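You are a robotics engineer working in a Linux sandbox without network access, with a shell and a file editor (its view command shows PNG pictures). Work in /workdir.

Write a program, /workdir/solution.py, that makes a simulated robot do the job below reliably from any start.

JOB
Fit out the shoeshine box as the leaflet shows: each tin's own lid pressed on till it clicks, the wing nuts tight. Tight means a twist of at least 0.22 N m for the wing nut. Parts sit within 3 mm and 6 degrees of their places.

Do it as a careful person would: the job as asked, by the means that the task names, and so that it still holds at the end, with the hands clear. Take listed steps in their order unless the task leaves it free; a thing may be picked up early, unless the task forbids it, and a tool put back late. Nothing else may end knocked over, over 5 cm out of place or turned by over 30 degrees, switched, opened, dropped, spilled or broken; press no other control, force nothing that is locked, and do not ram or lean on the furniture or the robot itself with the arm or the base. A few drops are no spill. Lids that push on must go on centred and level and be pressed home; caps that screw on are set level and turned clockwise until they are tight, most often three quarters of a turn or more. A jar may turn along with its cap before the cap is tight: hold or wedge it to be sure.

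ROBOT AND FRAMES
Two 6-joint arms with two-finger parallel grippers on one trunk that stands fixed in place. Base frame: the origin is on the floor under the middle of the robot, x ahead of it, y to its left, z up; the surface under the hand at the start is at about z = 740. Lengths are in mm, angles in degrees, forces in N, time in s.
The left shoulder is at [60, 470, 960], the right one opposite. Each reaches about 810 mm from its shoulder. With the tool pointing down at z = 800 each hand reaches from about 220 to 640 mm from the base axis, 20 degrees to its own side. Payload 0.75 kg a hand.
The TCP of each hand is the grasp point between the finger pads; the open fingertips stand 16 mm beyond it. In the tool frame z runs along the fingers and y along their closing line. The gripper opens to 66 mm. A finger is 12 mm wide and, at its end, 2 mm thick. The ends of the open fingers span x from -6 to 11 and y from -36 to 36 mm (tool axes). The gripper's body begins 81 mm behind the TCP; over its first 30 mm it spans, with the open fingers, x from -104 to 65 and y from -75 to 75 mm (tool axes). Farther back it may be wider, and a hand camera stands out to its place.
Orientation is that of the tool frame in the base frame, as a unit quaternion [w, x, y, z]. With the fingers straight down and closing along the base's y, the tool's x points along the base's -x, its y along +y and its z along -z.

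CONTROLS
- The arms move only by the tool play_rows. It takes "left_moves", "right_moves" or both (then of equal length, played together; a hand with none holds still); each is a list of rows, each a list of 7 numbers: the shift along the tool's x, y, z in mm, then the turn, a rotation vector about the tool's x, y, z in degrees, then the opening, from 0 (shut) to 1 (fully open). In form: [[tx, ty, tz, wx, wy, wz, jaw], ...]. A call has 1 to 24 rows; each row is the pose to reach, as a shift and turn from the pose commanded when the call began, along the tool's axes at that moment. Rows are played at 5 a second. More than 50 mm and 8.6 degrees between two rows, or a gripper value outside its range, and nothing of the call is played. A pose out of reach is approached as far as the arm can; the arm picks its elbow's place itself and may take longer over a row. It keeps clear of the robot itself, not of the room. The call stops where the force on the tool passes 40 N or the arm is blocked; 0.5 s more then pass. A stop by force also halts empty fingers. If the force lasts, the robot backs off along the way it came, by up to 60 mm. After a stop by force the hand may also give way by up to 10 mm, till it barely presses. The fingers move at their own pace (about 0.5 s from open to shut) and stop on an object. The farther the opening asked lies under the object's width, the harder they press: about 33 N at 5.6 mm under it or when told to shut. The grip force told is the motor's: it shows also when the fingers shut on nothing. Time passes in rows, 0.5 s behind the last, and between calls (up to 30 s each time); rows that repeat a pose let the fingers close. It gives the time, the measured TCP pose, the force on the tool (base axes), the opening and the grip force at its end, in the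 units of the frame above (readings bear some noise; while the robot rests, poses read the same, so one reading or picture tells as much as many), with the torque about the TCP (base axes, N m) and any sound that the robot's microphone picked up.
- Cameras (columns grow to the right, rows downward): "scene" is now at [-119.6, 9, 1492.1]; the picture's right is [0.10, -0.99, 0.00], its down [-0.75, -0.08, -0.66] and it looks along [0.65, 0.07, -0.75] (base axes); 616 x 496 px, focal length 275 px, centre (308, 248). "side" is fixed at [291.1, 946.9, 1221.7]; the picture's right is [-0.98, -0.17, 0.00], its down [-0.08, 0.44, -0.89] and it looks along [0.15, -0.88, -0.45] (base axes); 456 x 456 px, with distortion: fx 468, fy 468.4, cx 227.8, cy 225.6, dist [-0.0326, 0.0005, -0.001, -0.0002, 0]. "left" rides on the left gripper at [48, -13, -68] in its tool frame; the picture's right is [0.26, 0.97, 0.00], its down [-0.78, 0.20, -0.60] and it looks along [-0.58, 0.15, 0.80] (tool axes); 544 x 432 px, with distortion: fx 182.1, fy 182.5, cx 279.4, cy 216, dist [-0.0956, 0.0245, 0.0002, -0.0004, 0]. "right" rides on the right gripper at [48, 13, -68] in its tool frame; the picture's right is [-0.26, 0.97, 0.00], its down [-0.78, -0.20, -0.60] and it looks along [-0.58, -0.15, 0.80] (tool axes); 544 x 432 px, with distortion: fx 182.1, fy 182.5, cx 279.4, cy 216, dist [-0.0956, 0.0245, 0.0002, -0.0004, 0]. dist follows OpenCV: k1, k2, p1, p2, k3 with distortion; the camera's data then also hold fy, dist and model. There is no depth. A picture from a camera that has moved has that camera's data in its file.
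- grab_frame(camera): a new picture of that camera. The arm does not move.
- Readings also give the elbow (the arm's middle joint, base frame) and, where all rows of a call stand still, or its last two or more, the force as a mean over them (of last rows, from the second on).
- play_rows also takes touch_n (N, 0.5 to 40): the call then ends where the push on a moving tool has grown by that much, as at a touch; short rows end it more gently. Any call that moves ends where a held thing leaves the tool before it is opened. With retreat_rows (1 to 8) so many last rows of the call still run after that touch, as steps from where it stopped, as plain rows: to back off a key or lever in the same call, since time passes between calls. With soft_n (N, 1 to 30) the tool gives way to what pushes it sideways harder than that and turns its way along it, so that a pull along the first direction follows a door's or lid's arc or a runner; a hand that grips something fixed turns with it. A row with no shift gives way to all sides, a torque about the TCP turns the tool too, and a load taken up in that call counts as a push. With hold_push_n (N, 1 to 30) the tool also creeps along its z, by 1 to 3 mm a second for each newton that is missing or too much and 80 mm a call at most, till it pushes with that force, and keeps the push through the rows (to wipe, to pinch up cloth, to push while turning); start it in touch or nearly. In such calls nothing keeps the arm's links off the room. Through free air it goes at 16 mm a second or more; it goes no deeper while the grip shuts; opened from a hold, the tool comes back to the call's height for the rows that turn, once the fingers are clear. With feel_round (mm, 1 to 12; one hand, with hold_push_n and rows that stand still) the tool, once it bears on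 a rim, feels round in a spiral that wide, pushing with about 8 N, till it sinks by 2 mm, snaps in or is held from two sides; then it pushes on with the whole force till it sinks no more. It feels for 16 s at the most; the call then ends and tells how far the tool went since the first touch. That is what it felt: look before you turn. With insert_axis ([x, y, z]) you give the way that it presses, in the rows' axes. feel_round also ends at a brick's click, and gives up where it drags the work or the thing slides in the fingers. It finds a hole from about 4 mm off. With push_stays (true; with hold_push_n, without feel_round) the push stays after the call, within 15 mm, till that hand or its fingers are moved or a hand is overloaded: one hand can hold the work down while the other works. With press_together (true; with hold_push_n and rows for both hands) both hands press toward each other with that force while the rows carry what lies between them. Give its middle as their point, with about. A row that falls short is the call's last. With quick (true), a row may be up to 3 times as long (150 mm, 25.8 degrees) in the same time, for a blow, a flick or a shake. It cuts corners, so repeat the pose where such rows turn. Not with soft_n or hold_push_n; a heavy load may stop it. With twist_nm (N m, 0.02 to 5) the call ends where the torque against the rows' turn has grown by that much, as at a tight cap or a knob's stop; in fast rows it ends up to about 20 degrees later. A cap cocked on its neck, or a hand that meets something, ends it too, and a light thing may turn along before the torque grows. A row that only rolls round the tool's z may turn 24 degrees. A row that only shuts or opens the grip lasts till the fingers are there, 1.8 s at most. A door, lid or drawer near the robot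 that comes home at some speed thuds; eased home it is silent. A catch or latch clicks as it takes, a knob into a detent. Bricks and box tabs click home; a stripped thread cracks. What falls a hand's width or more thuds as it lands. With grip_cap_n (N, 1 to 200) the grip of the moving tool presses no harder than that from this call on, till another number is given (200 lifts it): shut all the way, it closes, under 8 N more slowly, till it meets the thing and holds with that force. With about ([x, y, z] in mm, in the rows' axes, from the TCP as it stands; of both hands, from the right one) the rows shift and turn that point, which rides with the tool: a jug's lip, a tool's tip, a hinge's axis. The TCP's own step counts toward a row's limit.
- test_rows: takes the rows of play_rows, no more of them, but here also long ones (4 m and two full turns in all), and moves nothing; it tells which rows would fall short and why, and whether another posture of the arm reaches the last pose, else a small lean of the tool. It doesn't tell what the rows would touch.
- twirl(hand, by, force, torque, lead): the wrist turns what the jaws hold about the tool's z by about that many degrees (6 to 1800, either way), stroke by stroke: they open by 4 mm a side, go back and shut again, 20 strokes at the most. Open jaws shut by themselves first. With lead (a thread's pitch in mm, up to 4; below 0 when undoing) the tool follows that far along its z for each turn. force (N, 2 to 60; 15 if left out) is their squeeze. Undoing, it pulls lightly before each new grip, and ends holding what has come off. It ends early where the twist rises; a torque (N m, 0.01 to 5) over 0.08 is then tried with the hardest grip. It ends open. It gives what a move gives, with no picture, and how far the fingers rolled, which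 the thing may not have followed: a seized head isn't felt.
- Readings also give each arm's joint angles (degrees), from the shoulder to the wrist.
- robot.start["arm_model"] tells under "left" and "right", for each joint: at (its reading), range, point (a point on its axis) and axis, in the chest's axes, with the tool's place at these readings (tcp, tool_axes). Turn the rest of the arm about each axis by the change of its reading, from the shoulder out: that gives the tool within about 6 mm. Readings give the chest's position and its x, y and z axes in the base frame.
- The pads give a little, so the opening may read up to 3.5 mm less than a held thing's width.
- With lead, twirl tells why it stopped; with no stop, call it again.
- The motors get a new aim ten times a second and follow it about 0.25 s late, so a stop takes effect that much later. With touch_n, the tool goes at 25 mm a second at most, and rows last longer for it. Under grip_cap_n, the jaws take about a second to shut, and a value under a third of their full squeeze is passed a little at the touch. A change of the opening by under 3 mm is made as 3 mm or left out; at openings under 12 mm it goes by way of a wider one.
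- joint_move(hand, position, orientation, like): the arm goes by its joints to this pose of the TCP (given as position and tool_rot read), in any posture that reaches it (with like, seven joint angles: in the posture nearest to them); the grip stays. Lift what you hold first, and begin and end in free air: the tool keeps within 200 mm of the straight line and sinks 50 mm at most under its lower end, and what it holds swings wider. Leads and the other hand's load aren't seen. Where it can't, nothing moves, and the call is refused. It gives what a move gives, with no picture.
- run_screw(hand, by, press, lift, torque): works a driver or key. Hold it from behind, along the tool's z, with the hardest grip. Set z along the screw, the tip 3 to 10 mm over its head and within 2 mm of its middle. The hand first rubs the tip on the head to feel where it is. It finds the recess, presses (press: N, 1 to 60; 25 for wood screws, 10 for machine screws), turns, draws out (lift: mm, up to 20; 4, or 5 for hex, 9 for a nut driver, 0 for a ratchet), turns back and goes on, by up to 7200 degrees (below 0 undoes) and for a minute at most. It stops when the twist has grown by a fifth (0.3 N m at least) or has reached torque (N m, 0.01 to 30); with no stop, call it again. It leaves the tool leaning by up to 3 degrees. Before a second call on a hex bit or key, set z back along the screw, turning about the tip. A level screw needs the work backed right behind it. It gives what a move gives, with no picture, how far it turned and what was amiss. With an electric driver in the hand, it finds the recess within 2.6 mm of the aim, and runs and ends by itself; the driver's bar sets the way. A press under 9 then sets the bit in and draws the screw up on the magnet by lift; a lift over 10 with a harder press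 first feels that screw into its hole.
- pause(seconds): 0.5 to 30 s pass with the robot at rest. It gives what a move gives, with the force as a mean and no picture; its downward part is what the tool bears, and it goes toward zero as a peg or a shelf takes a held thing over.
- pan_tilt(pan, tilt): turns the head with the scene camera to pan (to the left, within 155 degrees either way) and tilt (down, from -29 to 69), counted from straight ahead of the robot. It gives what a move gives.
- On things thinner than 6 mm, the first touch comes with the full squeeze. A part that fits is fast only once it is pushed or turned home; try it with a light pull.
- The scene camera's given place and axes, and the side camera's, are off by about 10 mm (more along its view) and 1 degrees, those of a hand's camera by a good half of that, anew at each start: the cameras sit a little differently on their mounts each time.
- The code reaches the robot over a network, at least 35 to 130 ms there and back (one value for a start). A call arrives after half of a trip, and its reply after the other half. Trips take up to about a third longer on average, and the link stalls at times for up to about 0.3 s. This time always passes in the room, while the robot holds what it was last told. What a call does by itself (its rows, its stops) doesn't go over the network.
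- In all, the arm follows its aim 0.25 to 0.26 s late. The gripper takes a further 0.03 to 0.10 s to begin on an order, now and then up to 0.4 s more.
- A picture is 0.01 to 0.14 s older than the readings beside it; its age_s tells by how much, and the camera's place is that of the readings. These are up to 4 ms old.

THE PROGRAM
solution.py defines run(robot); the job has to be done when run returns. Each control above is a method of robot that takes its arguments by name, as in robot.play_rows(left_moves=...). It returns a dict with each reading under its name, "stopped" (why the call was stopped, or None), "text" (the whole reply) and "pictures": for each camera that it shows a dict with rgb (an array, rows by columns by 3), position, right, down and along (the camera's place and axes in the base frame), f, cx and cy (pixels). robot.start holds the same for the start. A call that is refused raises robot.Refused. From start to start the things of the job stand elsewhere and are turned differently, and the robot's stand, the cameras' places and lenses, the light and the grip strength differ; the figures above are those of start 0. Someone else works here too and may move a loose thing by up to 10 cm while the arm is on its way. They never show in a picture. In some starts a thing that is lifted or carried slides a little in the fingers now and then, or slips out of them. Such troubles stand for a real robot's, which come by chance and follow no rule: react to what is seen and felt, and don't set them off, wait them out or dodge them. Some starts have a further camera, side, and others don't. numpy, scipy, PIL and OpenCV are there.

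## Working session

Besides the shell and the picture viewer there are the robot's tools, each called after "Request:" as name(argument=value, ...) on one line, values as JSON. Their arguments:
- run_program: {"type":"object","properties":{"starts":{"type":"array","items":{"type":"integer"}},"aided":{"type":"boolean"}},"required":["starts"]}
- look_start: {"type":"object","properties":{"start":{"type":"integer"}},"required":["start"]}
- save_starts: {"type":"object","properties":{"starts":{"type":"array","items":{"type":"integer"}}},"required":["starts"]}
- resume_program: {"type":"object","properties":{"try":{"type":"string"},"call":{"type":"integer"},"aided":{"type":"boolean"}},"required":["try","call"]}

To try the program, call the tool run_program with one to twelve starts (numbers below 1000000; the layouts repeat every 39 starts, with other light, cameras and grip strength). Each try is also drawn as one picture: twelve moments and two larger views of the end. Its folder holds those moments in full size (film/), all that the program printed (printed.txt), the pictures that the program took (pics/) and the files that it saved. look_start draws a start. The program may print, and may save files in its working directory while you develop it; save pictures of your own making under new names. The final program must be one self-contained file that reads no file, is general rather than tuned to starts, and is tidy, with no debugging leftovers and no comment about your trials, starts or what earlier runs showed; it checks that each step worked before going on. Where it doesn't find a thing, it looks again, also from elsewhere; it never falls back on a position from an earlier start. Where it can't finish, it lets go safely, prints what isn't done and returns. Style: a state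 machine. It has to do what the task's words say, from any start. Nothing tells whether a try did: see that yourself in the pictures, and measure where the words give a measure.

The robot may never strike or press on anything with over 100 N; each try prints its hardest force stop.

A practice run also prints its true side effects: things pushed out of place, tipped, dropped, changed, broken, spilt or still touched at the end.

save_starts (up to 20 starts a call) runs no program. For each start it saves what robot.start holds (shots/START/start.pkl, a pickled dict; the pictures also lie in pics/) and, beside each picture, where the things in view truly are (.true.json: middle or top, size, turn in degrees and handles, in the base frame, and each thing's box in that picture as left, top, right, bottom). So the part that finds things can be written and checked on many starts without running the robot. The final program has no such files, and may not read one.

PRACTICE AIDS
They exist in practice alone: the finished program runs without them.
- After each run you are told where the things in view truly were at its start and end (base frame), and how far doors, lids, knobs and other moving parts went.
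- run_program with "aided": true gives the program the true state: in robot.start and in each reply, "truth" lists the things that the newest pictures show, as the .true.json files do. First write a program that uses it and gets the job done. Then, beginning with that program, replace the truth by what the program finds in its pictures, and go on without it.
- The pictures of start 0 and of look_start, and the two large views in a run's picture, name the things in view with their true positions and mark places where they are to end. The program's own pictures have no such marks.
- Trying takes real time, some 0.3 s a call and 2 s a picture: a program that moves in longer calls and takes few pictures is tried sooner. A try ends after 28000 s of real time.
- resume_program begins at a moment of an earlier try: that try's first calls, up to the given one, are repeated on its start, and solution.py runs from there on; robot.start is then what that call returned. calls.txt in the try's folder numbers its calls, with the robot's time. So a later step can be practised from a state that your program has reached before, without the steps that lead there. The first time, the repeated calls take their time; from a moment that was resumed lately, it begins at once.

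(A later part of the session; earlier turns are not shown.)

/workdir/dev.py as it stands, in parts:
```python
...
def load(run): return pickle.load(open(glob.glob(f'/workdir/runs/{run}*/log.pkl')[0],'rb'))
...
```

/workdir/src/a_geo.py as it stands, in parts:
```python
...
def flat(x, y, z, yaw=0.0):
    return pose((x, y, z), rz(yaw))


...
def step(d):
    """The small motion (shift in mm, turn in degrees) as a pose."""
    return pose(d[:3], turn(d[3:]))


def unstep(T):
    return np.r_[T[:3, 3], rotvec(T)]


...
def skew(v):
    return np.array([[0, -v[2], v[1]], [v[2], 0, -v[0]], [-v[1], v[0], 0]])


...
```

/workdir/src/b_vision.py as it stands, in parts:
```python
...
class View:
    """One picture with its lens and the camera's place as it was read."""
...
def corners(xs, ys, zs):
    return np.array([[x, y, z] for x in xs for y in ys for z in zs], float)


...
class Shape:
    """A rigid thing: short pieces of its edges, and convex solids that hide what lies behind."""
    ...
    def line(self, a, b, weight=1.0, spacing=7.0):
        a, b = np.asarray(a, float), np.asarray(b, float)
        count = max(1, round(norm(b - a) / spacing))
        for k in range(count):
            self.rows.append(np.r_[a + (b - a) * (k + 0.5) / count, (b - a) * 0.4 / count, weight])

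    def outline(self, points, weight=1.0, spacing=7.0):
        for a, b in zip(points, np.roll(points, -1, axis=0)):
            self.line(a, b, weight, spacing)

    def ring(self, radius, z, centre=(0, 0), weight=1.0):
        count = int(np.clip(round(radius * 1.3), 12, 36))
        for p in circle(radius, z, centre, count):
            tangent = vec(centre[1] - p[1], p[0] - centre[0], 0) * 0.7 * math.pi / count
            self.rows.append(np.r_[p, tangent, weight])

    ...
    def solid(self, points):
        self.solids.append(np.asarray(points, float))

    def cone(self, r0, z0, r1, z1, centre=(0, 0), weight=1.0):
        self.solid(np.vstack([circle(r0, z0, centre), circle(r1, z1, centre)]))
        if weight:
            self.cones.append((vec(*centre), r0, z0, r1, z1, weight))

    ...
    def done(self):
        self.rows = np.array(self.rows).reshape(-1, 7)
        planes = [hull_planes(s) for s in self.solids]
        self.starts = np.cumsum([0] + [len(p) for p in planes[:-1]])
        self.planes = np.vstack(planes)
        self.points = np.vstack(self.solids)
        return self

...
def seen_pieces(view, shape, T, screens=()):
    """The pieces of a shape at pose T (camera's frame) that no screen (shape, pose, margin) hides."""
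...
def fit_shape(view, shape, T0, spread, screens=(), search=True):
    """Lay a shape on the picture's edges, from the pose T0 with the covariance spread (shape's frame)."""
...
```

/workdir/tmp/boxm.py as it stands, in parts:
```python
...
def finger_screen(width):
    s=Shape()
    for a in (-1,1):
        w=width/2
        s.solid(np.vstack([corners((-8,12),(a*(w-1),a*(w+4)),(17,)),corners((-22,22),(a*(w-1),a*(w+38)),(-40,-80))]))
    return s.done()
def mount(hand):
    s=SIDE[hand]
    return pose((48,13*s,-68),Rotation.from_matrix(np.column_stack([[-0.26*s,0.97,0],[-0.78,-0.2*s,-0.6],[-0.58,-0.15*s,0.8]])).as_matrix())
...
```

View /workdir/tmp/a.png

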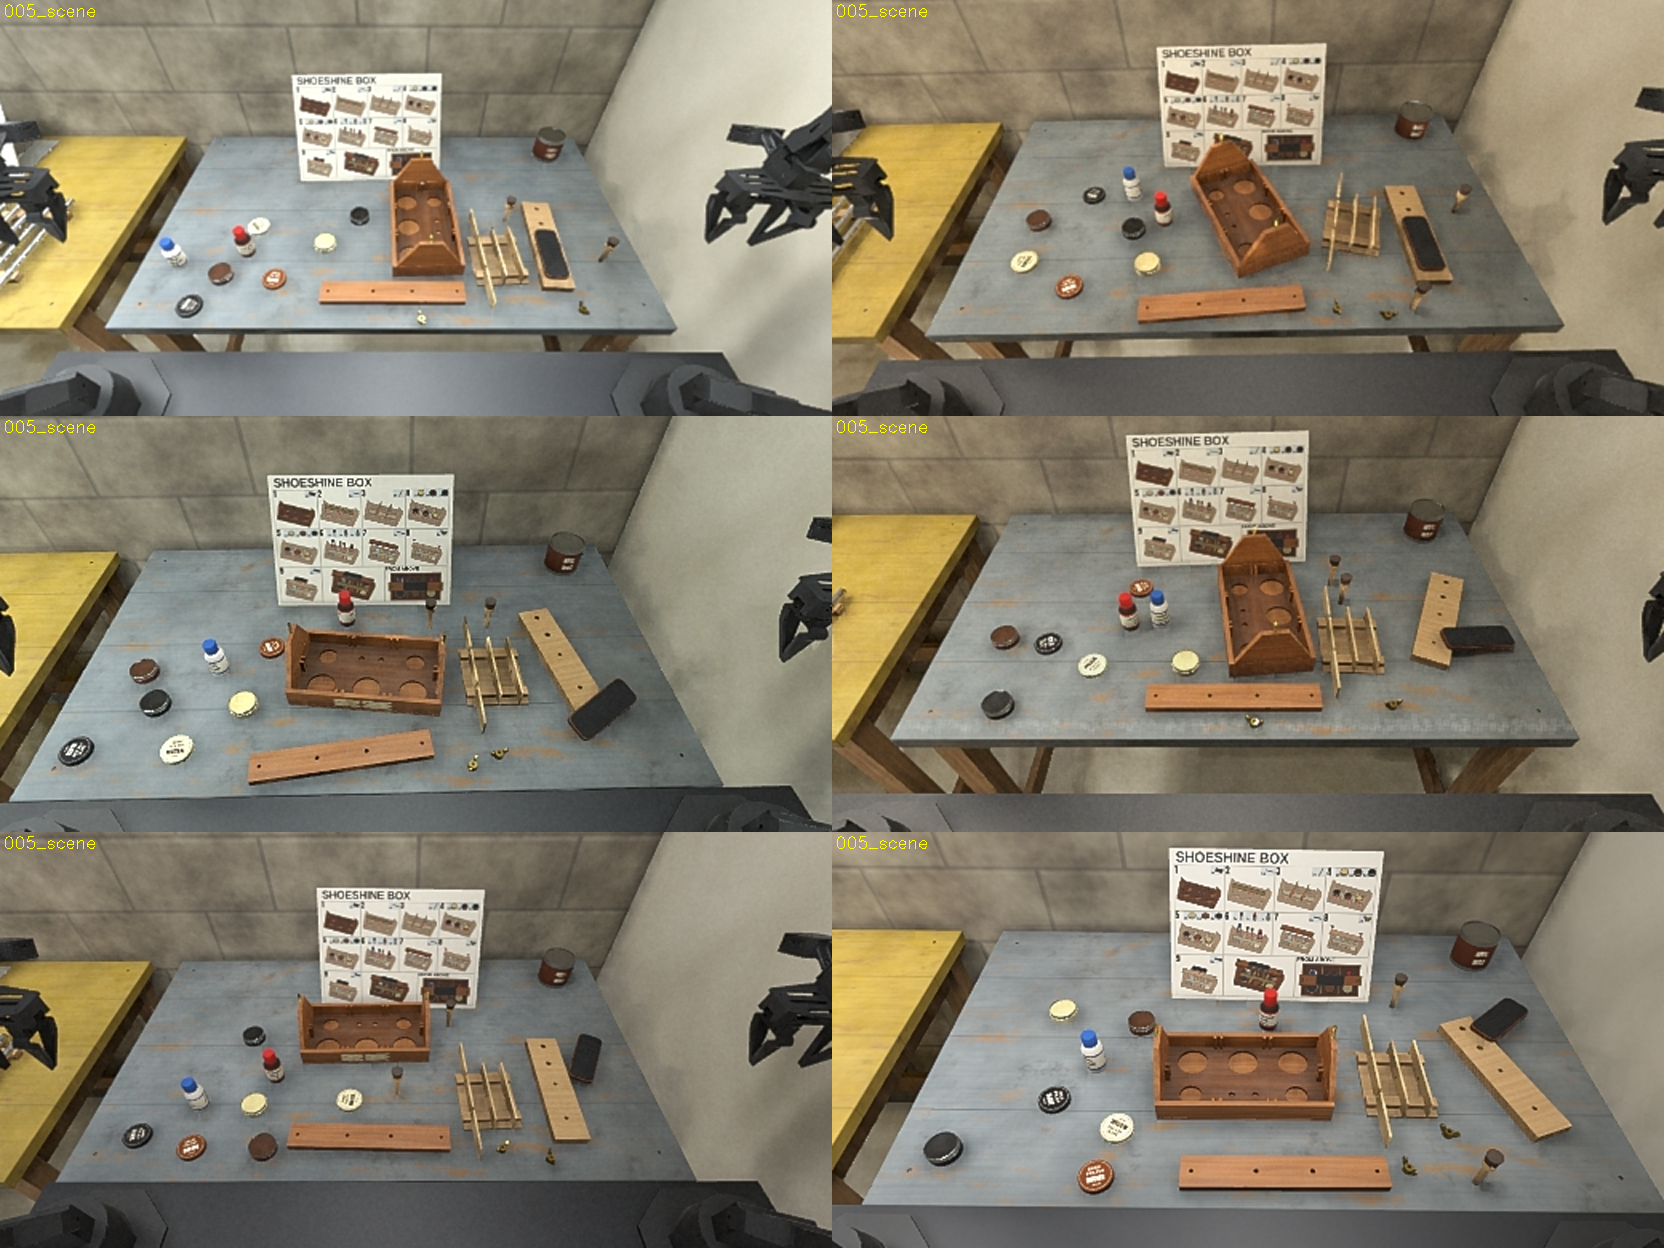

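View /workdir/tmp/b.png

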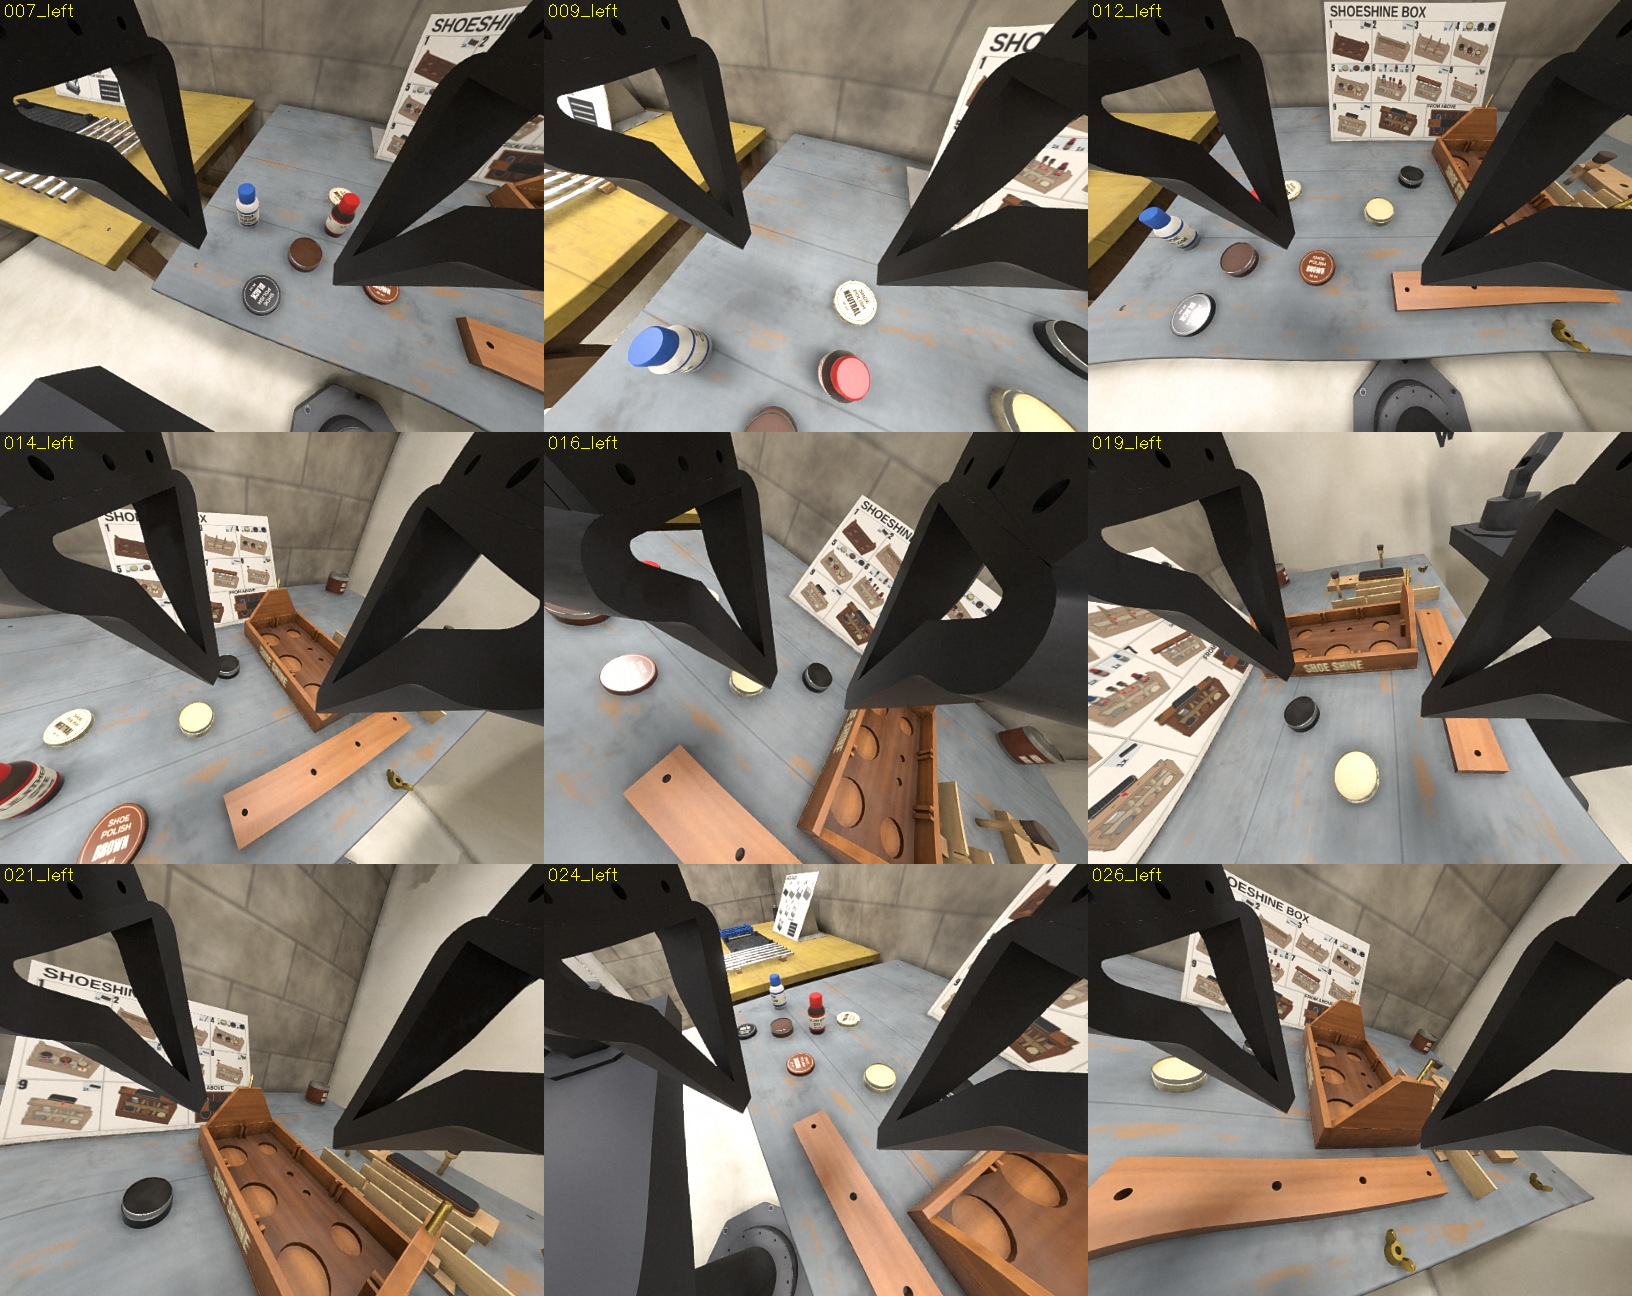

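```bash
cd /workdir && cat > tmp/r1.py <<'E'
from dev import *
def truth(st):
    T={}
    for f in sorted(glob.glob(f'shots/{st}/**/*.true.json',recursive=True)):
        d=json.load(open(f)); d=d['things'] if isinstance(d,dict) and 'things' in d else d
        for t in d: T[(t['name'],tuple(t['centre']))]=t
    return list(T.values())
if __name__=='__main__':
  def need(p):
    best=99
    for h in SIDE:
        d=np.array(p)-SHOULDER[h]; r=math.hypot(*d[:2])
        for t in range(0,95,5):
            if math.hypot(r-200*math.sin(math.radians(t)),d[2]+200*math.cos(math.radians(t)))<595: 
                if t<best: best=t
                break
    return best
  for st in range(39):
    T=truth(st); s=''
    for t in T:
        n=t['name']; c=t['centre']
        if 'box' in n: s=f"box {c[0]:.0f},{c[1]:.0f},{t['yaw']:.0f} | "+s; continue
        z={'dauber':800,'bottle':815}.get(n.split()[-1],755)
        k=need((c[0],c[1],z))
        if k>=25: s+=f" {n.split()[-1]}({c[0]:.0f},{c[1]:.0f}):{k}"
    print(st,len(T),s)
E
./py tmp/r1.py; ./py -c "
from r1 import *
print([t['centre'] for t in truth(1)][:3])" 2>&1 | tail -1; PYTHONPATH=tmp ./py -c "
from r1 import *
print([t['centre'] for t in truth(1)][:3])"
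```

```text
0 16 box 513,-46,-88 |  lid(707,187):35
1 16 box 559,-81,-178 | 
2 16 box 565,-16,22 | 
3 16 box 477,56,-97 |  bottle(643,111):30 dauber(619,-82):30
4 16 box 619,-62,5 |  dauber(735,-232):40 lid(720,217):35
5 16 box 605,85,-89 |  dauber(645,-126):25
6 16 box 470,-17,90 |  bottle(620,-70):30
7 16 box 524,-21,-11 | 
8 16 box 527,35,-40 |  dauber(705,-273):25
9 16 box 529,47,73 |  dauber(717,-194):40
10 16 box 622,68,18 |  tin(701,266):25 dauber(719,-193):40
11 16 box 523,55,-96 | 
12 16 box 571,-12,-138 |  bottle(743,349):30 dauber(740,-294):35
13 16 box 567,-14,-94 |  bottle(775,288):50
14 16 box 573,-3,-6 |  dauber(755,-240):45
15 16 box 610,72,-91 |  dauber(721,-280):30
16 16 box 492,50,-90 |  dauber(612,-86):25
17 16 box 592,46,-83 | 
18 16 box 561,-80,-5 |  lid(614,79):25
19 16 box 568,25,-86 | 
20 16 box 568,119,-171 |  dauber(697,-87):50 dauber(730,-404):25
21 16 box 591,45,-87 |  bottle(723,354):25
22 16 box 514,28,-88 |  bottle(660,142):30
23 16 box 578,71,77 | 
24 16 box 569,-9,74 | 
25 16 box 562,-10,108 | 
26 16 box 505,-20,-90 | 
27 16 box 528,-31,-90 |  dauber(719,-250):30
28 16 box 510,42,-125 | 
29 16 box 447,59,-88 |  dauber(586,9):35
30 16 box 499,-33,-89 | 
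31 16 box 559,45,-109 |  dauber(693,-177):35
32 16 box 561,23,-91 |  dauber(686,-94):45 dauber(768,-228):55
33 16 box 601,76,-92 |  dauber(627,-125):25 pad(720,-361):25
34 16 box 505,3,-123 | 
35 16 box 534,30,-86 | 
36 16 box 470,-5,-80 |  bottle(621,56):35
37 16 box 538,30,-176 |  dauber(756,-282):40
38 16 box 524,9,12 | 
ModuleNotFoundError: No module named 'r1'Traceback (most recent call last):
  File "<string>", line 2, in <module>
    from r1 import *
  File "/workdir/tmp/r1.py", line 1, in <module>
    from dev import *
  File "/workdir/dev.py", line 2, in <module>
    for _f in sorted(glob.glob('/workdir/src/[a-y]_*.py')): exec(compile(open(_f).read(),_f,'exec'))
                                                            ~~~~^^^^^^^^^^^^^^^^^^^^^^^^^^^^^^^^^^^^
  File "/workdir/src/a_geo.py", line 3, in <module>
    import cv2
ModuleNotFoundError: No module named 'cv2'
```

```bash
cd /workdir
ls runs/006_start0/pics/*.png | sed 's/.*\///' | tr '\n' ' '; ./py tmp/mont.py 006 55-120 5 0.62
```

```text
000_left.png 000_right.png 000_scene.png 000_side.png 003_scene.png 005_right.png 007_right.png 010_right.png 012_right.png 014_right.png 017_right.png 019_right.png 021_right.png 024_right.png 026_right.png 028_right.png 030_right.png 034_left.png 036_left.png 039_left.png 041_left.png 043_left.png 046_left.png 048_left.png 050_left.png 053_left.png 055_left.png 057_left.png 059_left.png 063_right.png 065_right.png 068_right.png 070_right.png 073_right.png 075_right.png 077_right.png 080_right.png 082_right.png 084_right.png 087_right.png 089_right.png 093_left.png 095_left.png 097_left.png 100_left.png 102_left.png 
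```

View /workdir/tmp/a.png

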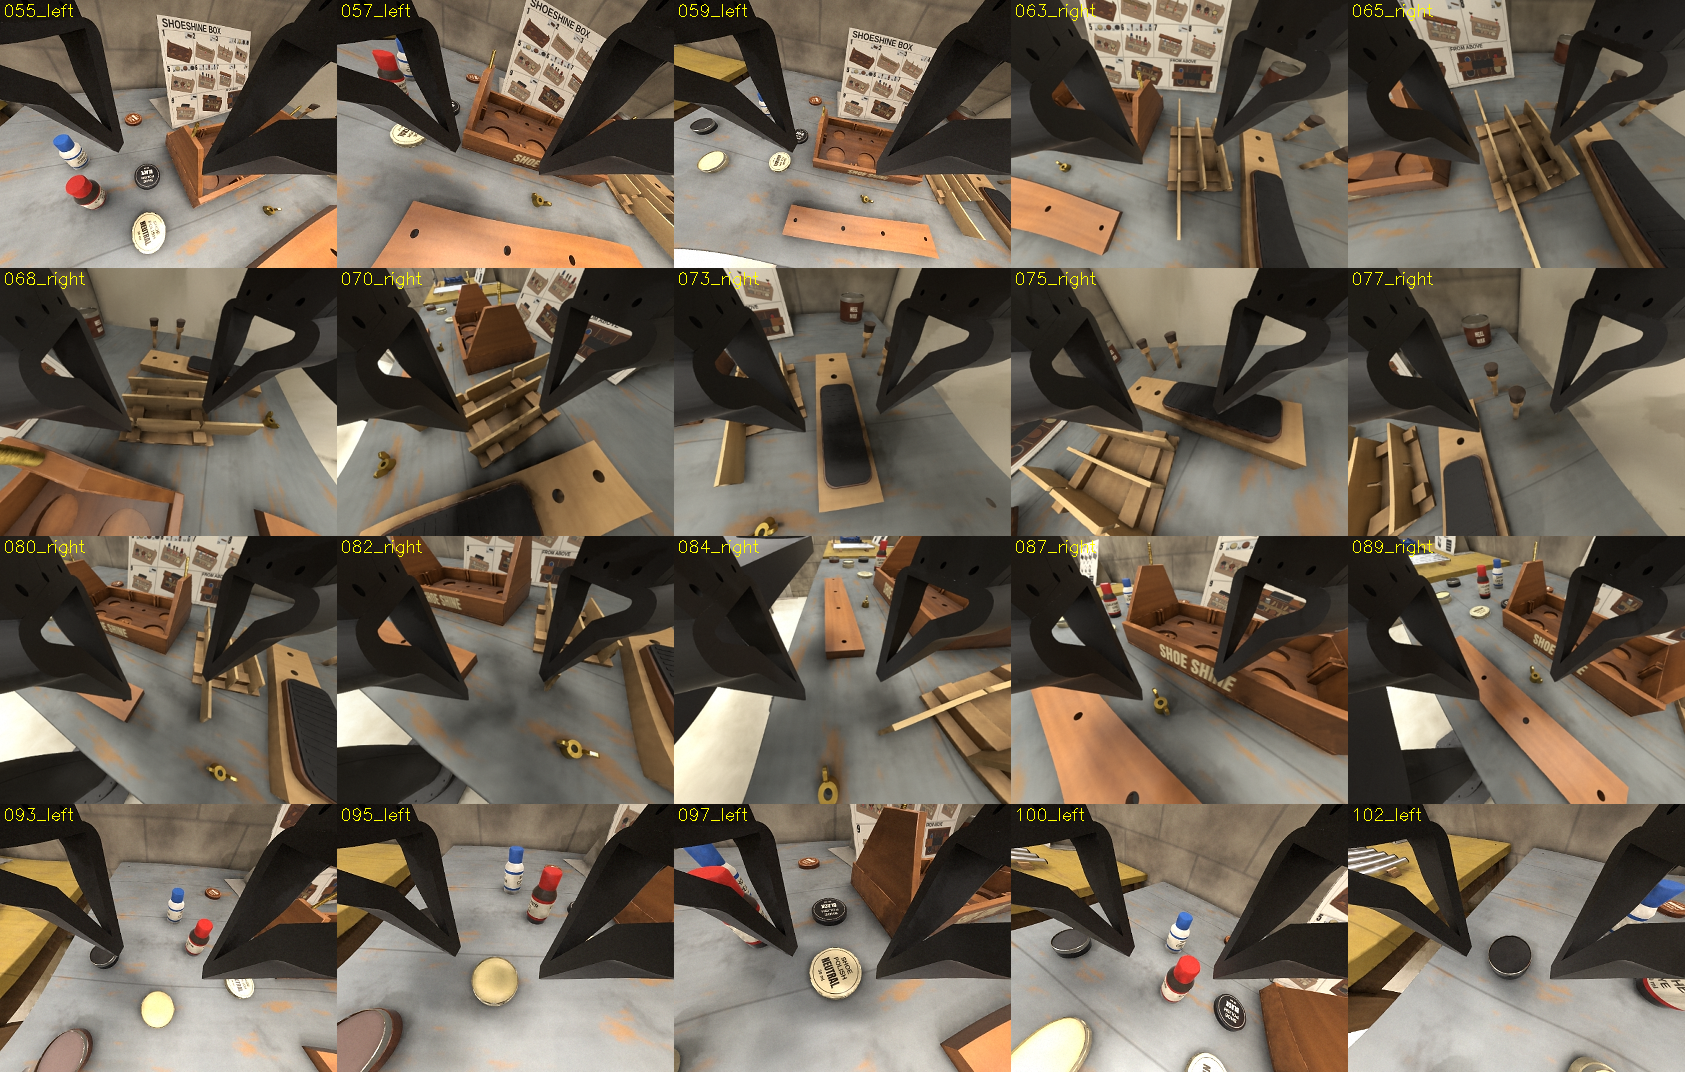

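```bash
cd /workdir && cat > tmp/crops.py <<'E'
import cv2,glob,sys,numpy as np
def crop(run,i,cx,cy,r,size=400,g=0.75):
    f=glob.glob(f'runs/{run}*/pics/{i:03d}_*.png')[0]; a=cv2.imread(f)
    if a.shape[1]==544: a=cv2.rotate(a,cv2.ROTATE_180)
    a=cv2.copyMakeBorder(a,200,200,200,200,0)[cy-r+200:cy+r+200,cx-r+200:cx+r+200]
    a=(255*(cv2.resize(a,(size,size),interpolation=cv2.INTER_CUBIC)/255.)**g).astype(np.uint8)
    cv2.putText(a,f'{i}',(3,16),0,0.55,(0,255,255),1); return a
def sheet(ims,cols,out='tmp/a.png'):
    while len(ims)%cols: ims.append(ims[0]*0)
    cv2.imwrite(out,np.vstack([np.hstack(ims[i:i+cols]) for i in range(0,len(ims),cols)]))
if __name__=='__main__':
    sheet([crop(sys.argv[1],*c) for c in eval(sys.argv[2])],4)
E
./py tmp/crops.py 006 "[(82,385,343,40),(70,78,315,32),(87,243,270,28),(57,330,322,24),(77,272,185,50),(75,240,130,45),(95,315,130,75),(100,275,250,80),(95,255,285,50),(102,262,245,48),(100,95,222,45),(97,250,220,100),(70,280,240,110),(68,270,220,120),(65,240,240,110),(75,340,250,150)]"
```

```text
(no output)
```

View /workdir/tmp/a.png

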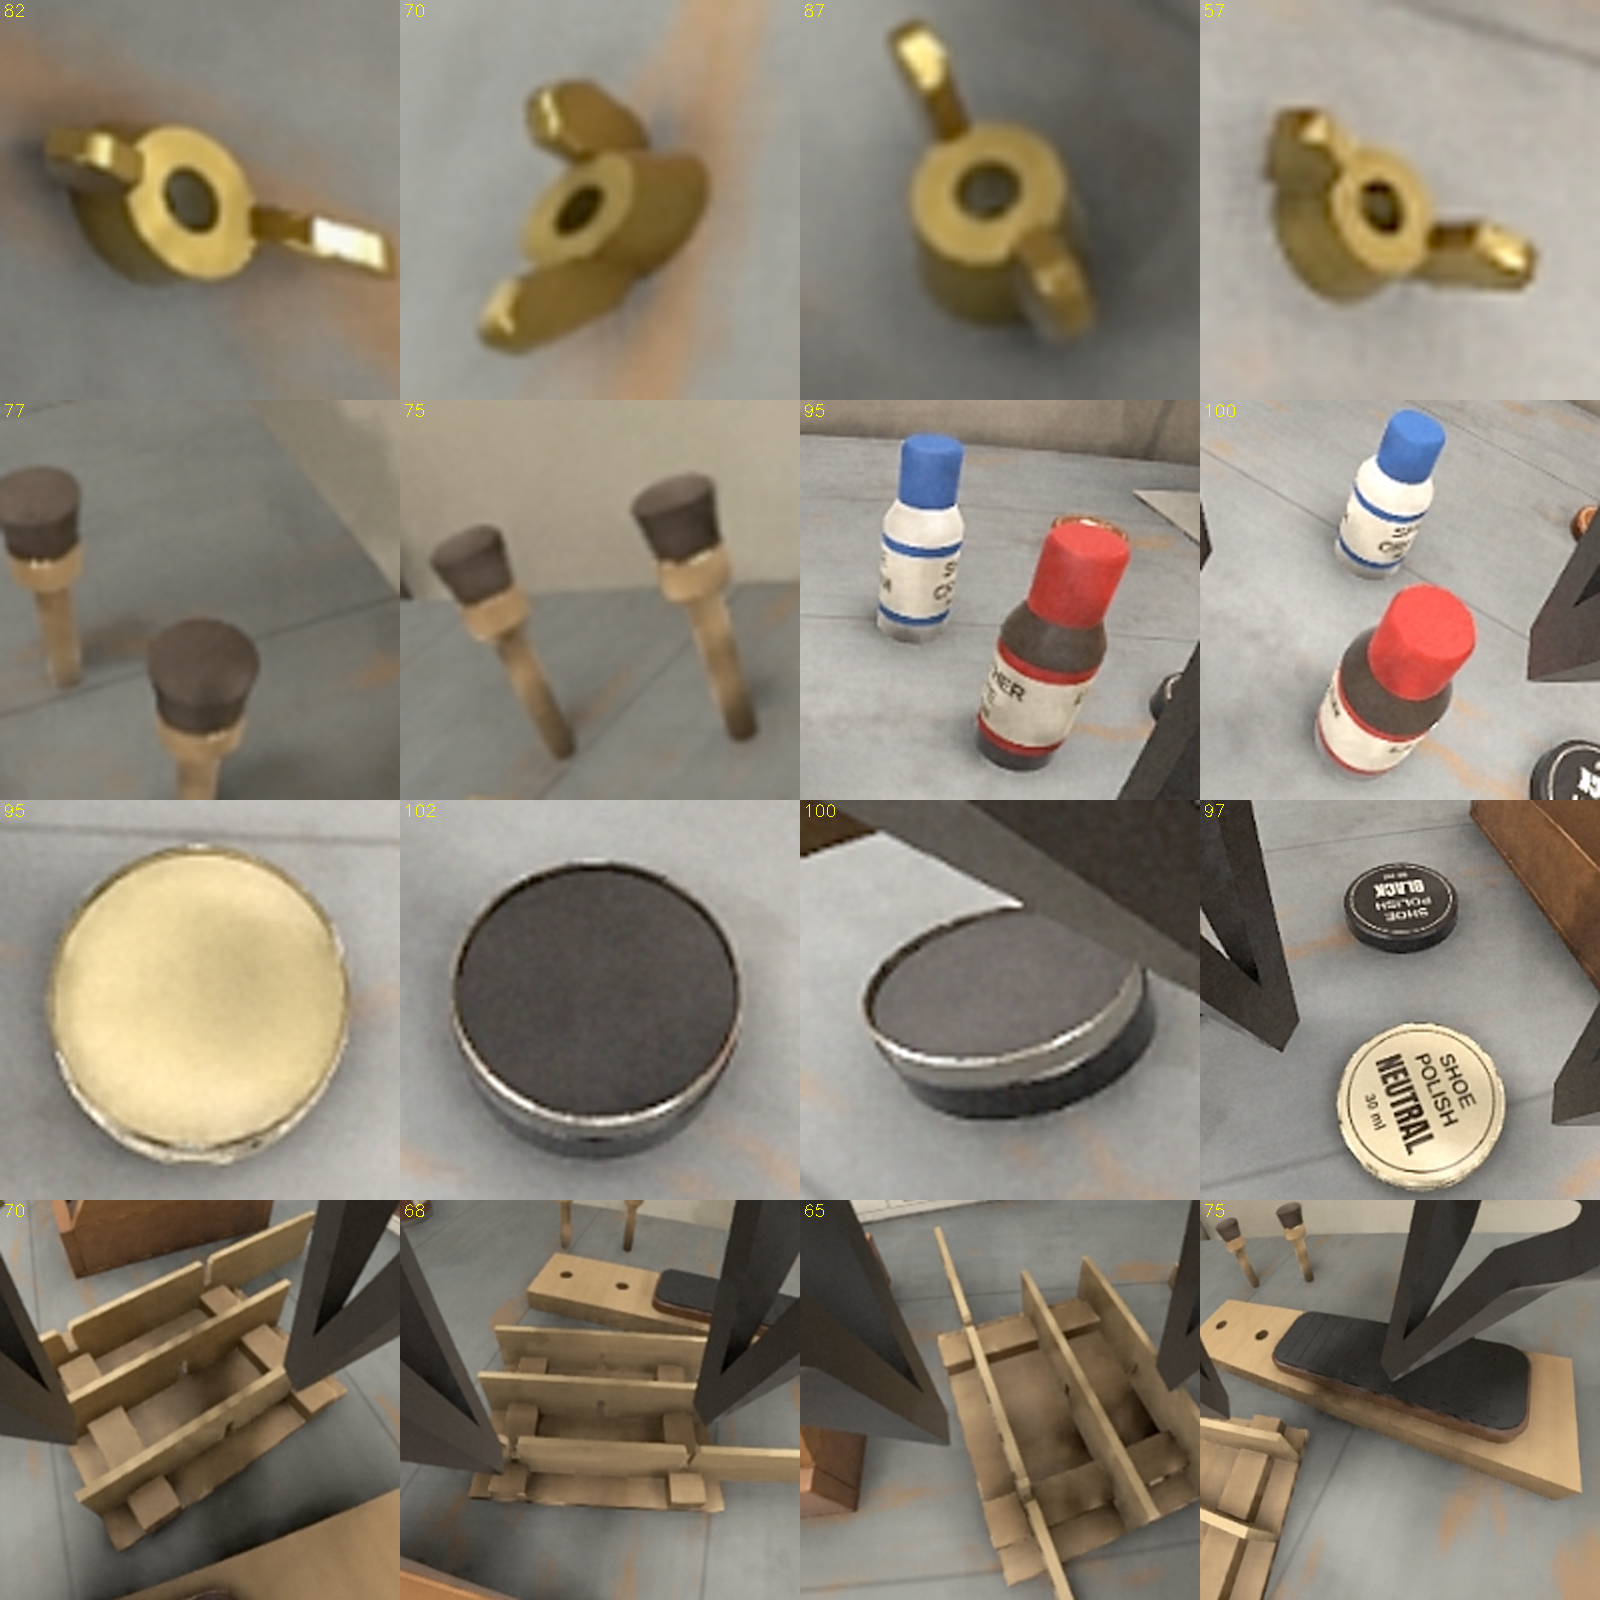

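```bash
cd /workdir && cat > tmp/parts.py <<'E'
from dev import *
from boxm import box
import pickle
def rounded(hx,hy,r,z,n=4):
    out=[]
    for k,(sx,sy) in enumerate(((1,1),(-1,1),(-1,-1),(1,-1))):
        for a in np.radians(90*k+np.linspace(0,90,n+1)): out.append((sx*(hx-r)+r*math.cos(a),sy*(hy-r)+r*math.sin(a),z))
    return np.array(out)
def tin(r,h,zb,ri,zi,r0):
    s=Shape(); s.cone(r,0,r,h); s.ring(r,h); s.ring(r0,0); s.ring(r,zb,weight=.5); return s.done()
def lid(r,h,ri,rt):
    s=Shape(); s.cone(r,0,r,h); s.ring(rt,h); s.ring(r,0); return s.done()
def bottle(r,z1,r2,z2,rc,rt,h,za,zb,zc,zd):
    s=Shape(); s.cone(r,0,r,z1); s.cone(r,z1,r2,z2); s.cone(rc,z2,rt,h); s.ring(r,0); s.ring(rc,z2); s.ring(rt,h)
    for z in (zb,zc): s.ring(r,z)
    return s.done()
def dauber(r,z1,rf,z2,rh,rt,h):
    s=Shape(); s.cone(r,0,r,z1); s.cone(rf,z1,rf,z2); s.cone(rh,z2,rt,h); s.ring(r,0); s.ring(rf,z1,weight=.5); s.ring(rf,z2); s.ring(rt,h); return s.done()
def nut(r0,r1,h,rh,t,xa,za,xb,zb,xc,zc,xd,zd,xe,ze):
    s=Shape(); s.cone(r0,0,r1,h); s.ring(r0,0); s.ring(r1,h); s.ring(rh,h,weight=2)
    for a in (-1,1):
        o=[(r0-.4,za),(xb,zb),(xc,zc),(xd,zd),(xe,ze),(xa,h)]
        s.solid([(a*x,y,z) for x,z in o for y in (-t,t)])
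        for y in (-t,t):
            for p,q in zip(o,o[1:]): s.line((a*p[0],y,p[1]),(a*q[0],y,q[1]),spacing=3)
        for x,z in o[2:4]: s.line((a*x,-t,z),(a*x,t,z),weight=.5)
    return s.done()
def bar(L,W,h,xo,ro,xi,ri):
    s=Shape(); s.block((-L,L),(-W,W),(0,h))
    for a in (-1,1): s.ring(ro,h,(a*xo,0),2); s.ring(ri,h,(a*xi,0),2)
    return s.done()
def pad(L,W,r,z0,z1,h,inset):
    s=Shape(); s.solid(np.vstack([rounded(L,W,r,z0),rounded(L,W,r,z1)])); s.solid(np.vstack([rounded(L-inset,W-inset,r-inset,z1),rounded(L-inset,W-inset,r-inset,h)]))
    s.outline(rounded(L,W,r,z0)); s.outline(rounded(L,W,r,z1),.5); s.outline(rounded(L-inset,W-inset,r-inset,h)); return s.done()
def longd(L,t,h,xn,wn,zn,c):
    s=Shape()
    for y in (-t,t):
        s.line((-L,y,0),(L,y,0))
        for x0,x1 in ((-L,-xn-wn-c),(-xn+wn+c,xn-wn-c),(xn+wn+c,L)): s.line((x0,y,h),(x1,y,h))
        for a in (-1,1):
            s.line((a*L,y,0),(a*L,y,h))
            for b in (-1,1): s.line((a*xn+b*wn,y,zn),(a*xn+b*wn,y,h-c),spacing=5); s.line((a*xn+b*wn,y,h-c),(a*xn+b*(wn+c),y,h))
            s.line((a*xn-wn,y,zn),(a*xn+wn,y,zn))
    for a in (-1,1): s.line((a*L,-t,h),(a*L,t,h),2)
    s.solid(corners((-L,L),(-t,t),(0,zn)))
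    for xs in ((-L,-xn-wn-1),(-xn+wn+1,xn-wn-1),(xn+wn+1,L)): s.solid(corners(xs,(-t,t),(zn,h)))
    return s.done()
def shortd(L,t,h,wn,zn,c):
    s=Shape()
    for y in (-t,t):
        s.line((-L,y,h),(L,y,h)); s.line((-wn,y,zn),(wn,y,zn))
        for a in (-1,1):
            s.line((a*L,y,0),(a*L,y,h)); s.line((a*L,y,0),(a*(wn+c),y,0)); s.line((a*wn,y,c),(a*wn,y,zn),spacing=5)
    for a in (-1,1): s.line((a*L,-t,h),(a*L,t,h),2); s.solid(corners((a*L,a*(wn+.3)),(-t,t),(0,zn)))
    s.solid(corners((-L,L),(-t,t),(zn,h)))
    return s.done()
def rack(L,W,h,x0,x1,zr,g,We):
    s=Shape(); s.block((-L,L),(-W,W),(0,h),sides=0)
    for a in (-1,1):
        for ys in ((-We,-42-g),(-42+g,-g),(g,42-g),(42+g,We)): s.block((a*x0,a*x1),ys,(h,zr),foot=0.5)
    return s.done()
def rest(L,W,h,xo,ro,xi,ri): return bar(L,W,h,xo,ro,xi,ri)
PAR=dict(tin=dict(r=27.5,h=22,zb=13,ri=26.5,zi=20,r0=27.5),lid=dict(r=29,h=10,ri=25,rt=29),
 bottle=dict(r=19,z1=54,r2=13,z2=65,rc=14,rt=13.5,h=89,za=8,zb=12,zc=44,zd=48),dauber=dict(r=5,z1=58,rf=10,z2=68,rh=10,rt=13,h=84),
 nut=dict(r0=8,r1=6.7,h=10,rh=2.8,t=1.7,xa=6,za=3,xb=15,zb=10,xc=17,zc=15,xd=15,zd=19,xe=11,ze=18),bar=dict(L=166,W=27,h=16,xo=148,ro=3.5,xi=45,ri=4),
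 pad=dict(L=75,W=28,r=14,z0=10,z1=21,h=25,inset=2),longd=dict(L=141,t=2,h=36,xn=47,wn=2.4,zn=18,c=2),shortd=dict(L=75,t=2,h=36,wn=2.4,zn=18,c=2),
 rack=dict(L=60,W=63,h=6,x0=35,x1=52,zr=18,g=2.6,We=63),rest=dict(L=150,W=30,h=18,xo=120,ro=4,xi=75,ri=4),
 box=dict(L=153,W=86,H=44,t=10,te=10,zg=122,wg=26,wb=76,zd=12,zf=6,px=95,py=39,pr=28.3,bx=95,by=39,br=19.8,dx=21,dy=39,dr=5.8,sx=148,sr=2.8,sz=150,rx=47,rg=2.4,rw=8.5,rd=6,rz=44,eg=2.4,ew=8.5,ed=9,ez=44,ey=0,df=6))
if os.path.exists('tmp/par.pkl'):
    for k,v in pickle.load(open('tmp/par.pkl','rb')).items(): PAR[k].update({a:b for a,b in v.items() if a in PAR[k]})
def make(k): return globals()[k](**PAR[k])
def kind_of(n):
    for w,k in (('box','box'),('long','longd'),('short','shortd'),('lid','lid'),('tin','tin'),('bottle','bottle'),('dauber','dauber'),('bar','bar'),('pad','pad')):
        if w in n: return k
def tpose(t): return flat(t['centre'][0],t['centre'][1],t['foot_top_z'][0],t['yaw'])
E
cat > src/c_filter.py <<'E'


# ---------------------------------------------------------------- estimation


def adjoint(T):
    """Carries a small motion from the frame T to the frame that T is given in."""
    A = np.zeros((6, 6))
    A[:3, :3] = A[3:, 3:] = T[:3, :3]
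    A[:3, 3:] = skew(T[:3, 3]) @ T[:3, :3] * math.pi / 180
    return A


def variances(*deviations):
    return np.diag(np.square(np.hstack(deviations).astype(float)))


class Frame:
    """A pose with its slope: how it moves, in its own axes, with the filter's state."""

    def __init__(self, T, slope):
        self.T, self.slope = T, slope

    def then(self, local, part=None):
        slope = adjoint(inv(local)) @ self.slope
        if part is not None:
            slope[:, part] += np.eye(6)
        return Frame(self.T @ local, slope)

    def seen_from(self, other):
        T = inv(other.T) @ self.T
        return Frame(T, self.slope - adjoint(inv(T)) @ other.slope)


class Filter:
    """One Kalman filter for the errors of the arms and cameras and for the poses of all things."""

    SIZE = 210

    def __init__(self):
        self.cov = np.zeros((self.SIZE, self.SIZE))
        self.owners, self.used = [], 0

    def enrol(self, owner, *deviations):
        spread = variances(*deviations)
        part = slice(self.used, self.used + len(spread))
        self.used = part.stop
        self.owners.append((owner, part))
        self.cov[part, part] = spread
        return part

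    def origin(self):
        return Frame(np.eye(4), np.zeros((6, self.SIZE)))

    def spread(self, frame):
        return frame.slope @ self.cov @ frame.slope.T + 1e-6 * np.eye(6)

    def recast(self, part, slope, noise):
        """Let the states of part stand for a new quantity with this slope and added noise."""
        rows = slope @ self.cov
        block = rows @ slope.T + noise
        self.cov[part, :], self.cov[:, part] = rows, rows.T
        self.cov[part, part] = block

    def observe(self, predict, fit, floor):
        """Take in a fit of the pose that predict() gives; floor is the least uncertainty of any fit."""
        soften = np.linalg.inv(np.eye(6) + fit.information @ floor)
        information, moved = soften @ fit.information, np.zeros(self.SIZE)
        for _ in range(3):
            frame = predict()
            pull = soften @ fit.gradient + information @ (unstep(inv(frame.T) @ fit.T) + frame.slope @ moved)
            cross = self.cov @ frame.slope.T
            gain = cross @ np.linalg.inv(np.eye(6) + information @ frame.slope @ cross)
            change = gain @ pull - moved
            for owner, part in self.owners:
                owner.correct(change[part])
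            moved += change
            if np.abs(change).max() < 0.3:
                break
        self.cov -= gain @ information @ cross.T
        self.cov = (self.cov + self.cov.T) / 2
E
cat > tmp/s1.py <<'E'
# per-picture camera poses from truth landmarks
from parts import *
from boxm import finger_screen,mount
SH={k:make(k) for k in PAR}
class Node:
    def __init__(s,F,T,*dev): s.F=F; s.local=T; s.part=F.enrol(s,*dev)
    def correct(s,d): s.local=s.local@step(d)
    def frame(s): return s.F.origin().then(s.local,s.part)
def process(L,truth):
    out=[]
    for i,(n,k,o) in enumerate(L):
        if n in('play_rows','start','pan_tilt'): last=o
        if n!='grab_frame': continue
        h=k['camera']; v=View(o['pictures'][h]); F=Filter()
        cam=Node(F,v.read.copy(),*([8,8,12,1,1,1] if h=='scene' else [8,8,8,3,3,3]))
        th=[(kind_of(t['name']),Node(F,tpose(t),.35,.35,.01 if 'pad' not in t['name'] else .4,.01,.01,.3),t['name']) for t in truth if t['tilt']<2]
        fs=[] if h=='scene' else [(finger_screen(last[h+'_gripper_width']),inv(mount(h)),1.0)]
        def screens(me): return fs+[(SH[k],inv(cam.local)@N.local,0.5) for k,N,_ in th if N is not me]
        def amount(x): return len(seen_pieces(v,SH[x[0]],inv(cam.local)@x[1].local,fs)[0])*{'box':3,'bar':3,'bottle':2,'longd':.1,'shortd':.1}.get(x[0],1)
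        fits=[]
        for kd,N,nm in sorted(th,key=lambda x:-amount(x)):
            pred=lambda: N.frame().seen_from(cam.frame())
            fr=pred(); f=fit_shape(v,SH[kd],fr.T,F.spread(fr),screens(N))
            if f and f.score>.5 and f.amount>8:
                F.observe(pred,f,variances(.2,.2,.2,.1,.1,.1)); fits.append((kd,nm,f.score,f.amount))
        out.append(dict(i=i,h=h,view=v,C=cam.local,cov=F.spread(cam.frame()),fits=fits,things=[(k,N.local,nm) for k,N,nm in th],fs=fs,last={a:b for a,b in last.items() if a.startswith(h)}))
    return out
if __name__=='__main__':
  for run in sys.argv[1:]:
    L=load(run); truth=L[0][2].get('truth')
    if not truth:
        from r1 import truth as tr; truth=tr(0)
    out=process(L,truth)
    for I in out: I['view']=None
    pickle.dump(out,open(f'tmp/cam_{run}.pkl','wb'))
    print(run,' '.join('%s%d:%.2f'%(I['h'][0],len(I['fits']),np.mean([f[2] for f in I['fits']] or 0)) for I in out))
E
time (./py tmp/s1.py 006 008_start4{0,1,2,3,4} & ./py tmp/s1.py 008_start4{5,6,7,8,9} 008_start5{0,2}; wait)
```

```text
008_start45 s15:0.76 l5:0.75 l1:0.73 l8:0.72 l8:0.67 l7:0.70 l12:0.69 l6:0.73 l8:0.72 l7:0.76 r6:0.79 r6:0.82 r7:0.75 r9:0.75 r9:0.73 r9:0.72 r6:0.68 r6:0.78 r6:0.73
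008_start46 s15:0.77 l8:0.69 l5:0.76 l8:0.71 l8:0.73 l9:0.79 l10:0.75 l5:0.78 l9:0.71 l6:0.76 r3:0.72 r4:0.59 r7:0.69 r6:0.72 r8:0.69 r12:0.63 r6:0.66 r6:0.68 r7:0.66
008_start47 s16:0.78 l8:0.70 l5:0.65 l8:0.69 l7:0.75 l8:0.80 l9:0.67 l6:0.73 l7:0.70 l6:0.72 r6:0.70 r6:0.75 r8:0.72 r9:0.74 r6:0.73 r8:0.66 r7:0.65 r7:0.73 r7:0.71
008_start48 s16:0.73 l6:0.79 l3:0.75 l9:0.71 l8:0.74 l9:0.78 l7:0.74 l6:0.78 l7:0.77 l8:0.73 r4:0.78 r6:0.71 r7:0.77 r7:0.78 r7:0.77 r13:0.76 r9:0.73 r7:0.76 r8:0.72
008_start49 s16:0.72 l8:0.76 l4:0.62 l6:0.76 l9:0.72 l7:0.84 l9:0.75 l8:0.77 l9:0.77 l8:0.75 r4:0.85 r5:0.84 r7:0.84 r7:0.80 r11:0.76 r14:0.78 r11:0.78 r7:0.83 r9:0.80
008_start50 s15:0.78 l6:0.79 l6:0.65 l8:0.69 l9:0.71 l9:0.76 l9:0.75 l5:0.75 l7:0.72 l5:0.78 r5:0.77 r6:0.81 r6:0.81 r6:0.77 r5:0.77 r11:0.70 r7:0.70 r6:0.78 r7:0.73
008_start52 s15:0.72 l6:0.81 l6:0.71 l8:0.70 l7:0.68 l11:0.75 l10:0.74 l6:0.74 l7:0.71 l6:0.75 r3:0.85 r5:0.78 r6:0.83 r7:0.83 r9:0.72 r9:0.77 r8:0.73 r7:0.82 r7:0.75
006 s16:0.75 r6:0.82 r10:0.74 r7:0.72 r4:0.74 r8:0.72 r2:0.77 r3:0.62 r7:0.78 r7:0.76 r8:0.77 r6:0.77 r9:0.76 l7:0.73 l10:0.77 l10:0.78 l5:0.71 l8:0.78 l1:0.81 l5:0.78 l5:0.78 l5:0.80 l7:0.69 l7:0.77 l11:0.78 r8:0.78 r6:0.77 r8:0.77 r8:0.72 r4:0.82 r6:0.71 r4:0.76 r8:0.78 r3:0.81 r9:0.72 r4:0.75 r7:0.68 l3:0.56 l1:0.70 l4:0.67 l3:0.62 l1:0.77
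008_start40 s16:0.70 l6:0.76 l1:0.71 l8:0.68 l7:0.71 l8:0.72 l10:0.72 l7:0.73 l8:0.66 l4:0.81 r6:0.79 r6:0.81 r8:0.83 r8:0.79 r9:0.78 r11:0.77 r9:0.65 r8:0.79 r8:0.74
008_start41 s16:0.72 l6:0.72 l3:0.57 l6:0.71 l7:0.64 l10:0.70 l11:0.62 l5:0.66 l7:0.69 l4:0.71 r6:0.76 r5:0.79 r7:0.73 r6:0.75 r6:0.69 r10:0.71 r6:0.66 r7:0.73 r9:0.64
008_start42 s15:0.76 l7:0.72 l5:0.64 l7:0.65 l6:0.70 l8:0.69 l9:0.67 l5:0.72 l6:0.64 l4:0.76 r3:0.66 r4:0.73 r7:0.83 r7:0.84 r6:0.77 r11:0.78 r10:0.72 r5:0.84 r9:0.76
008_start43 s15:0.75 l4:0.75 l6:0.68 l8:0.71 l11:0.69 l10:0.78 l9:0.70 l9:0.75 l6:0.76 l8:0.74 r1:0.71 r1:0.57 r7:0.80 r9:0.81 r11:0.75 r13:0.75 r11:0.72 r6:0.76 r7:0.75
008_start44 s16:0.77 l6:0.63 l2:0.70 l7:0.65 l6:0.69 l9:0.64 l8:0.64 l4:0.69 l6:0.67 l3:0.68 r5:0.75 r5:0.80 r7:0.79 r7:0.78 r9:0.78 r14:0.74 r10:0.69 r8:0.77 r12:0.70
real	0m26.769s
user	0m50.638s
sys	0m0.904s
```

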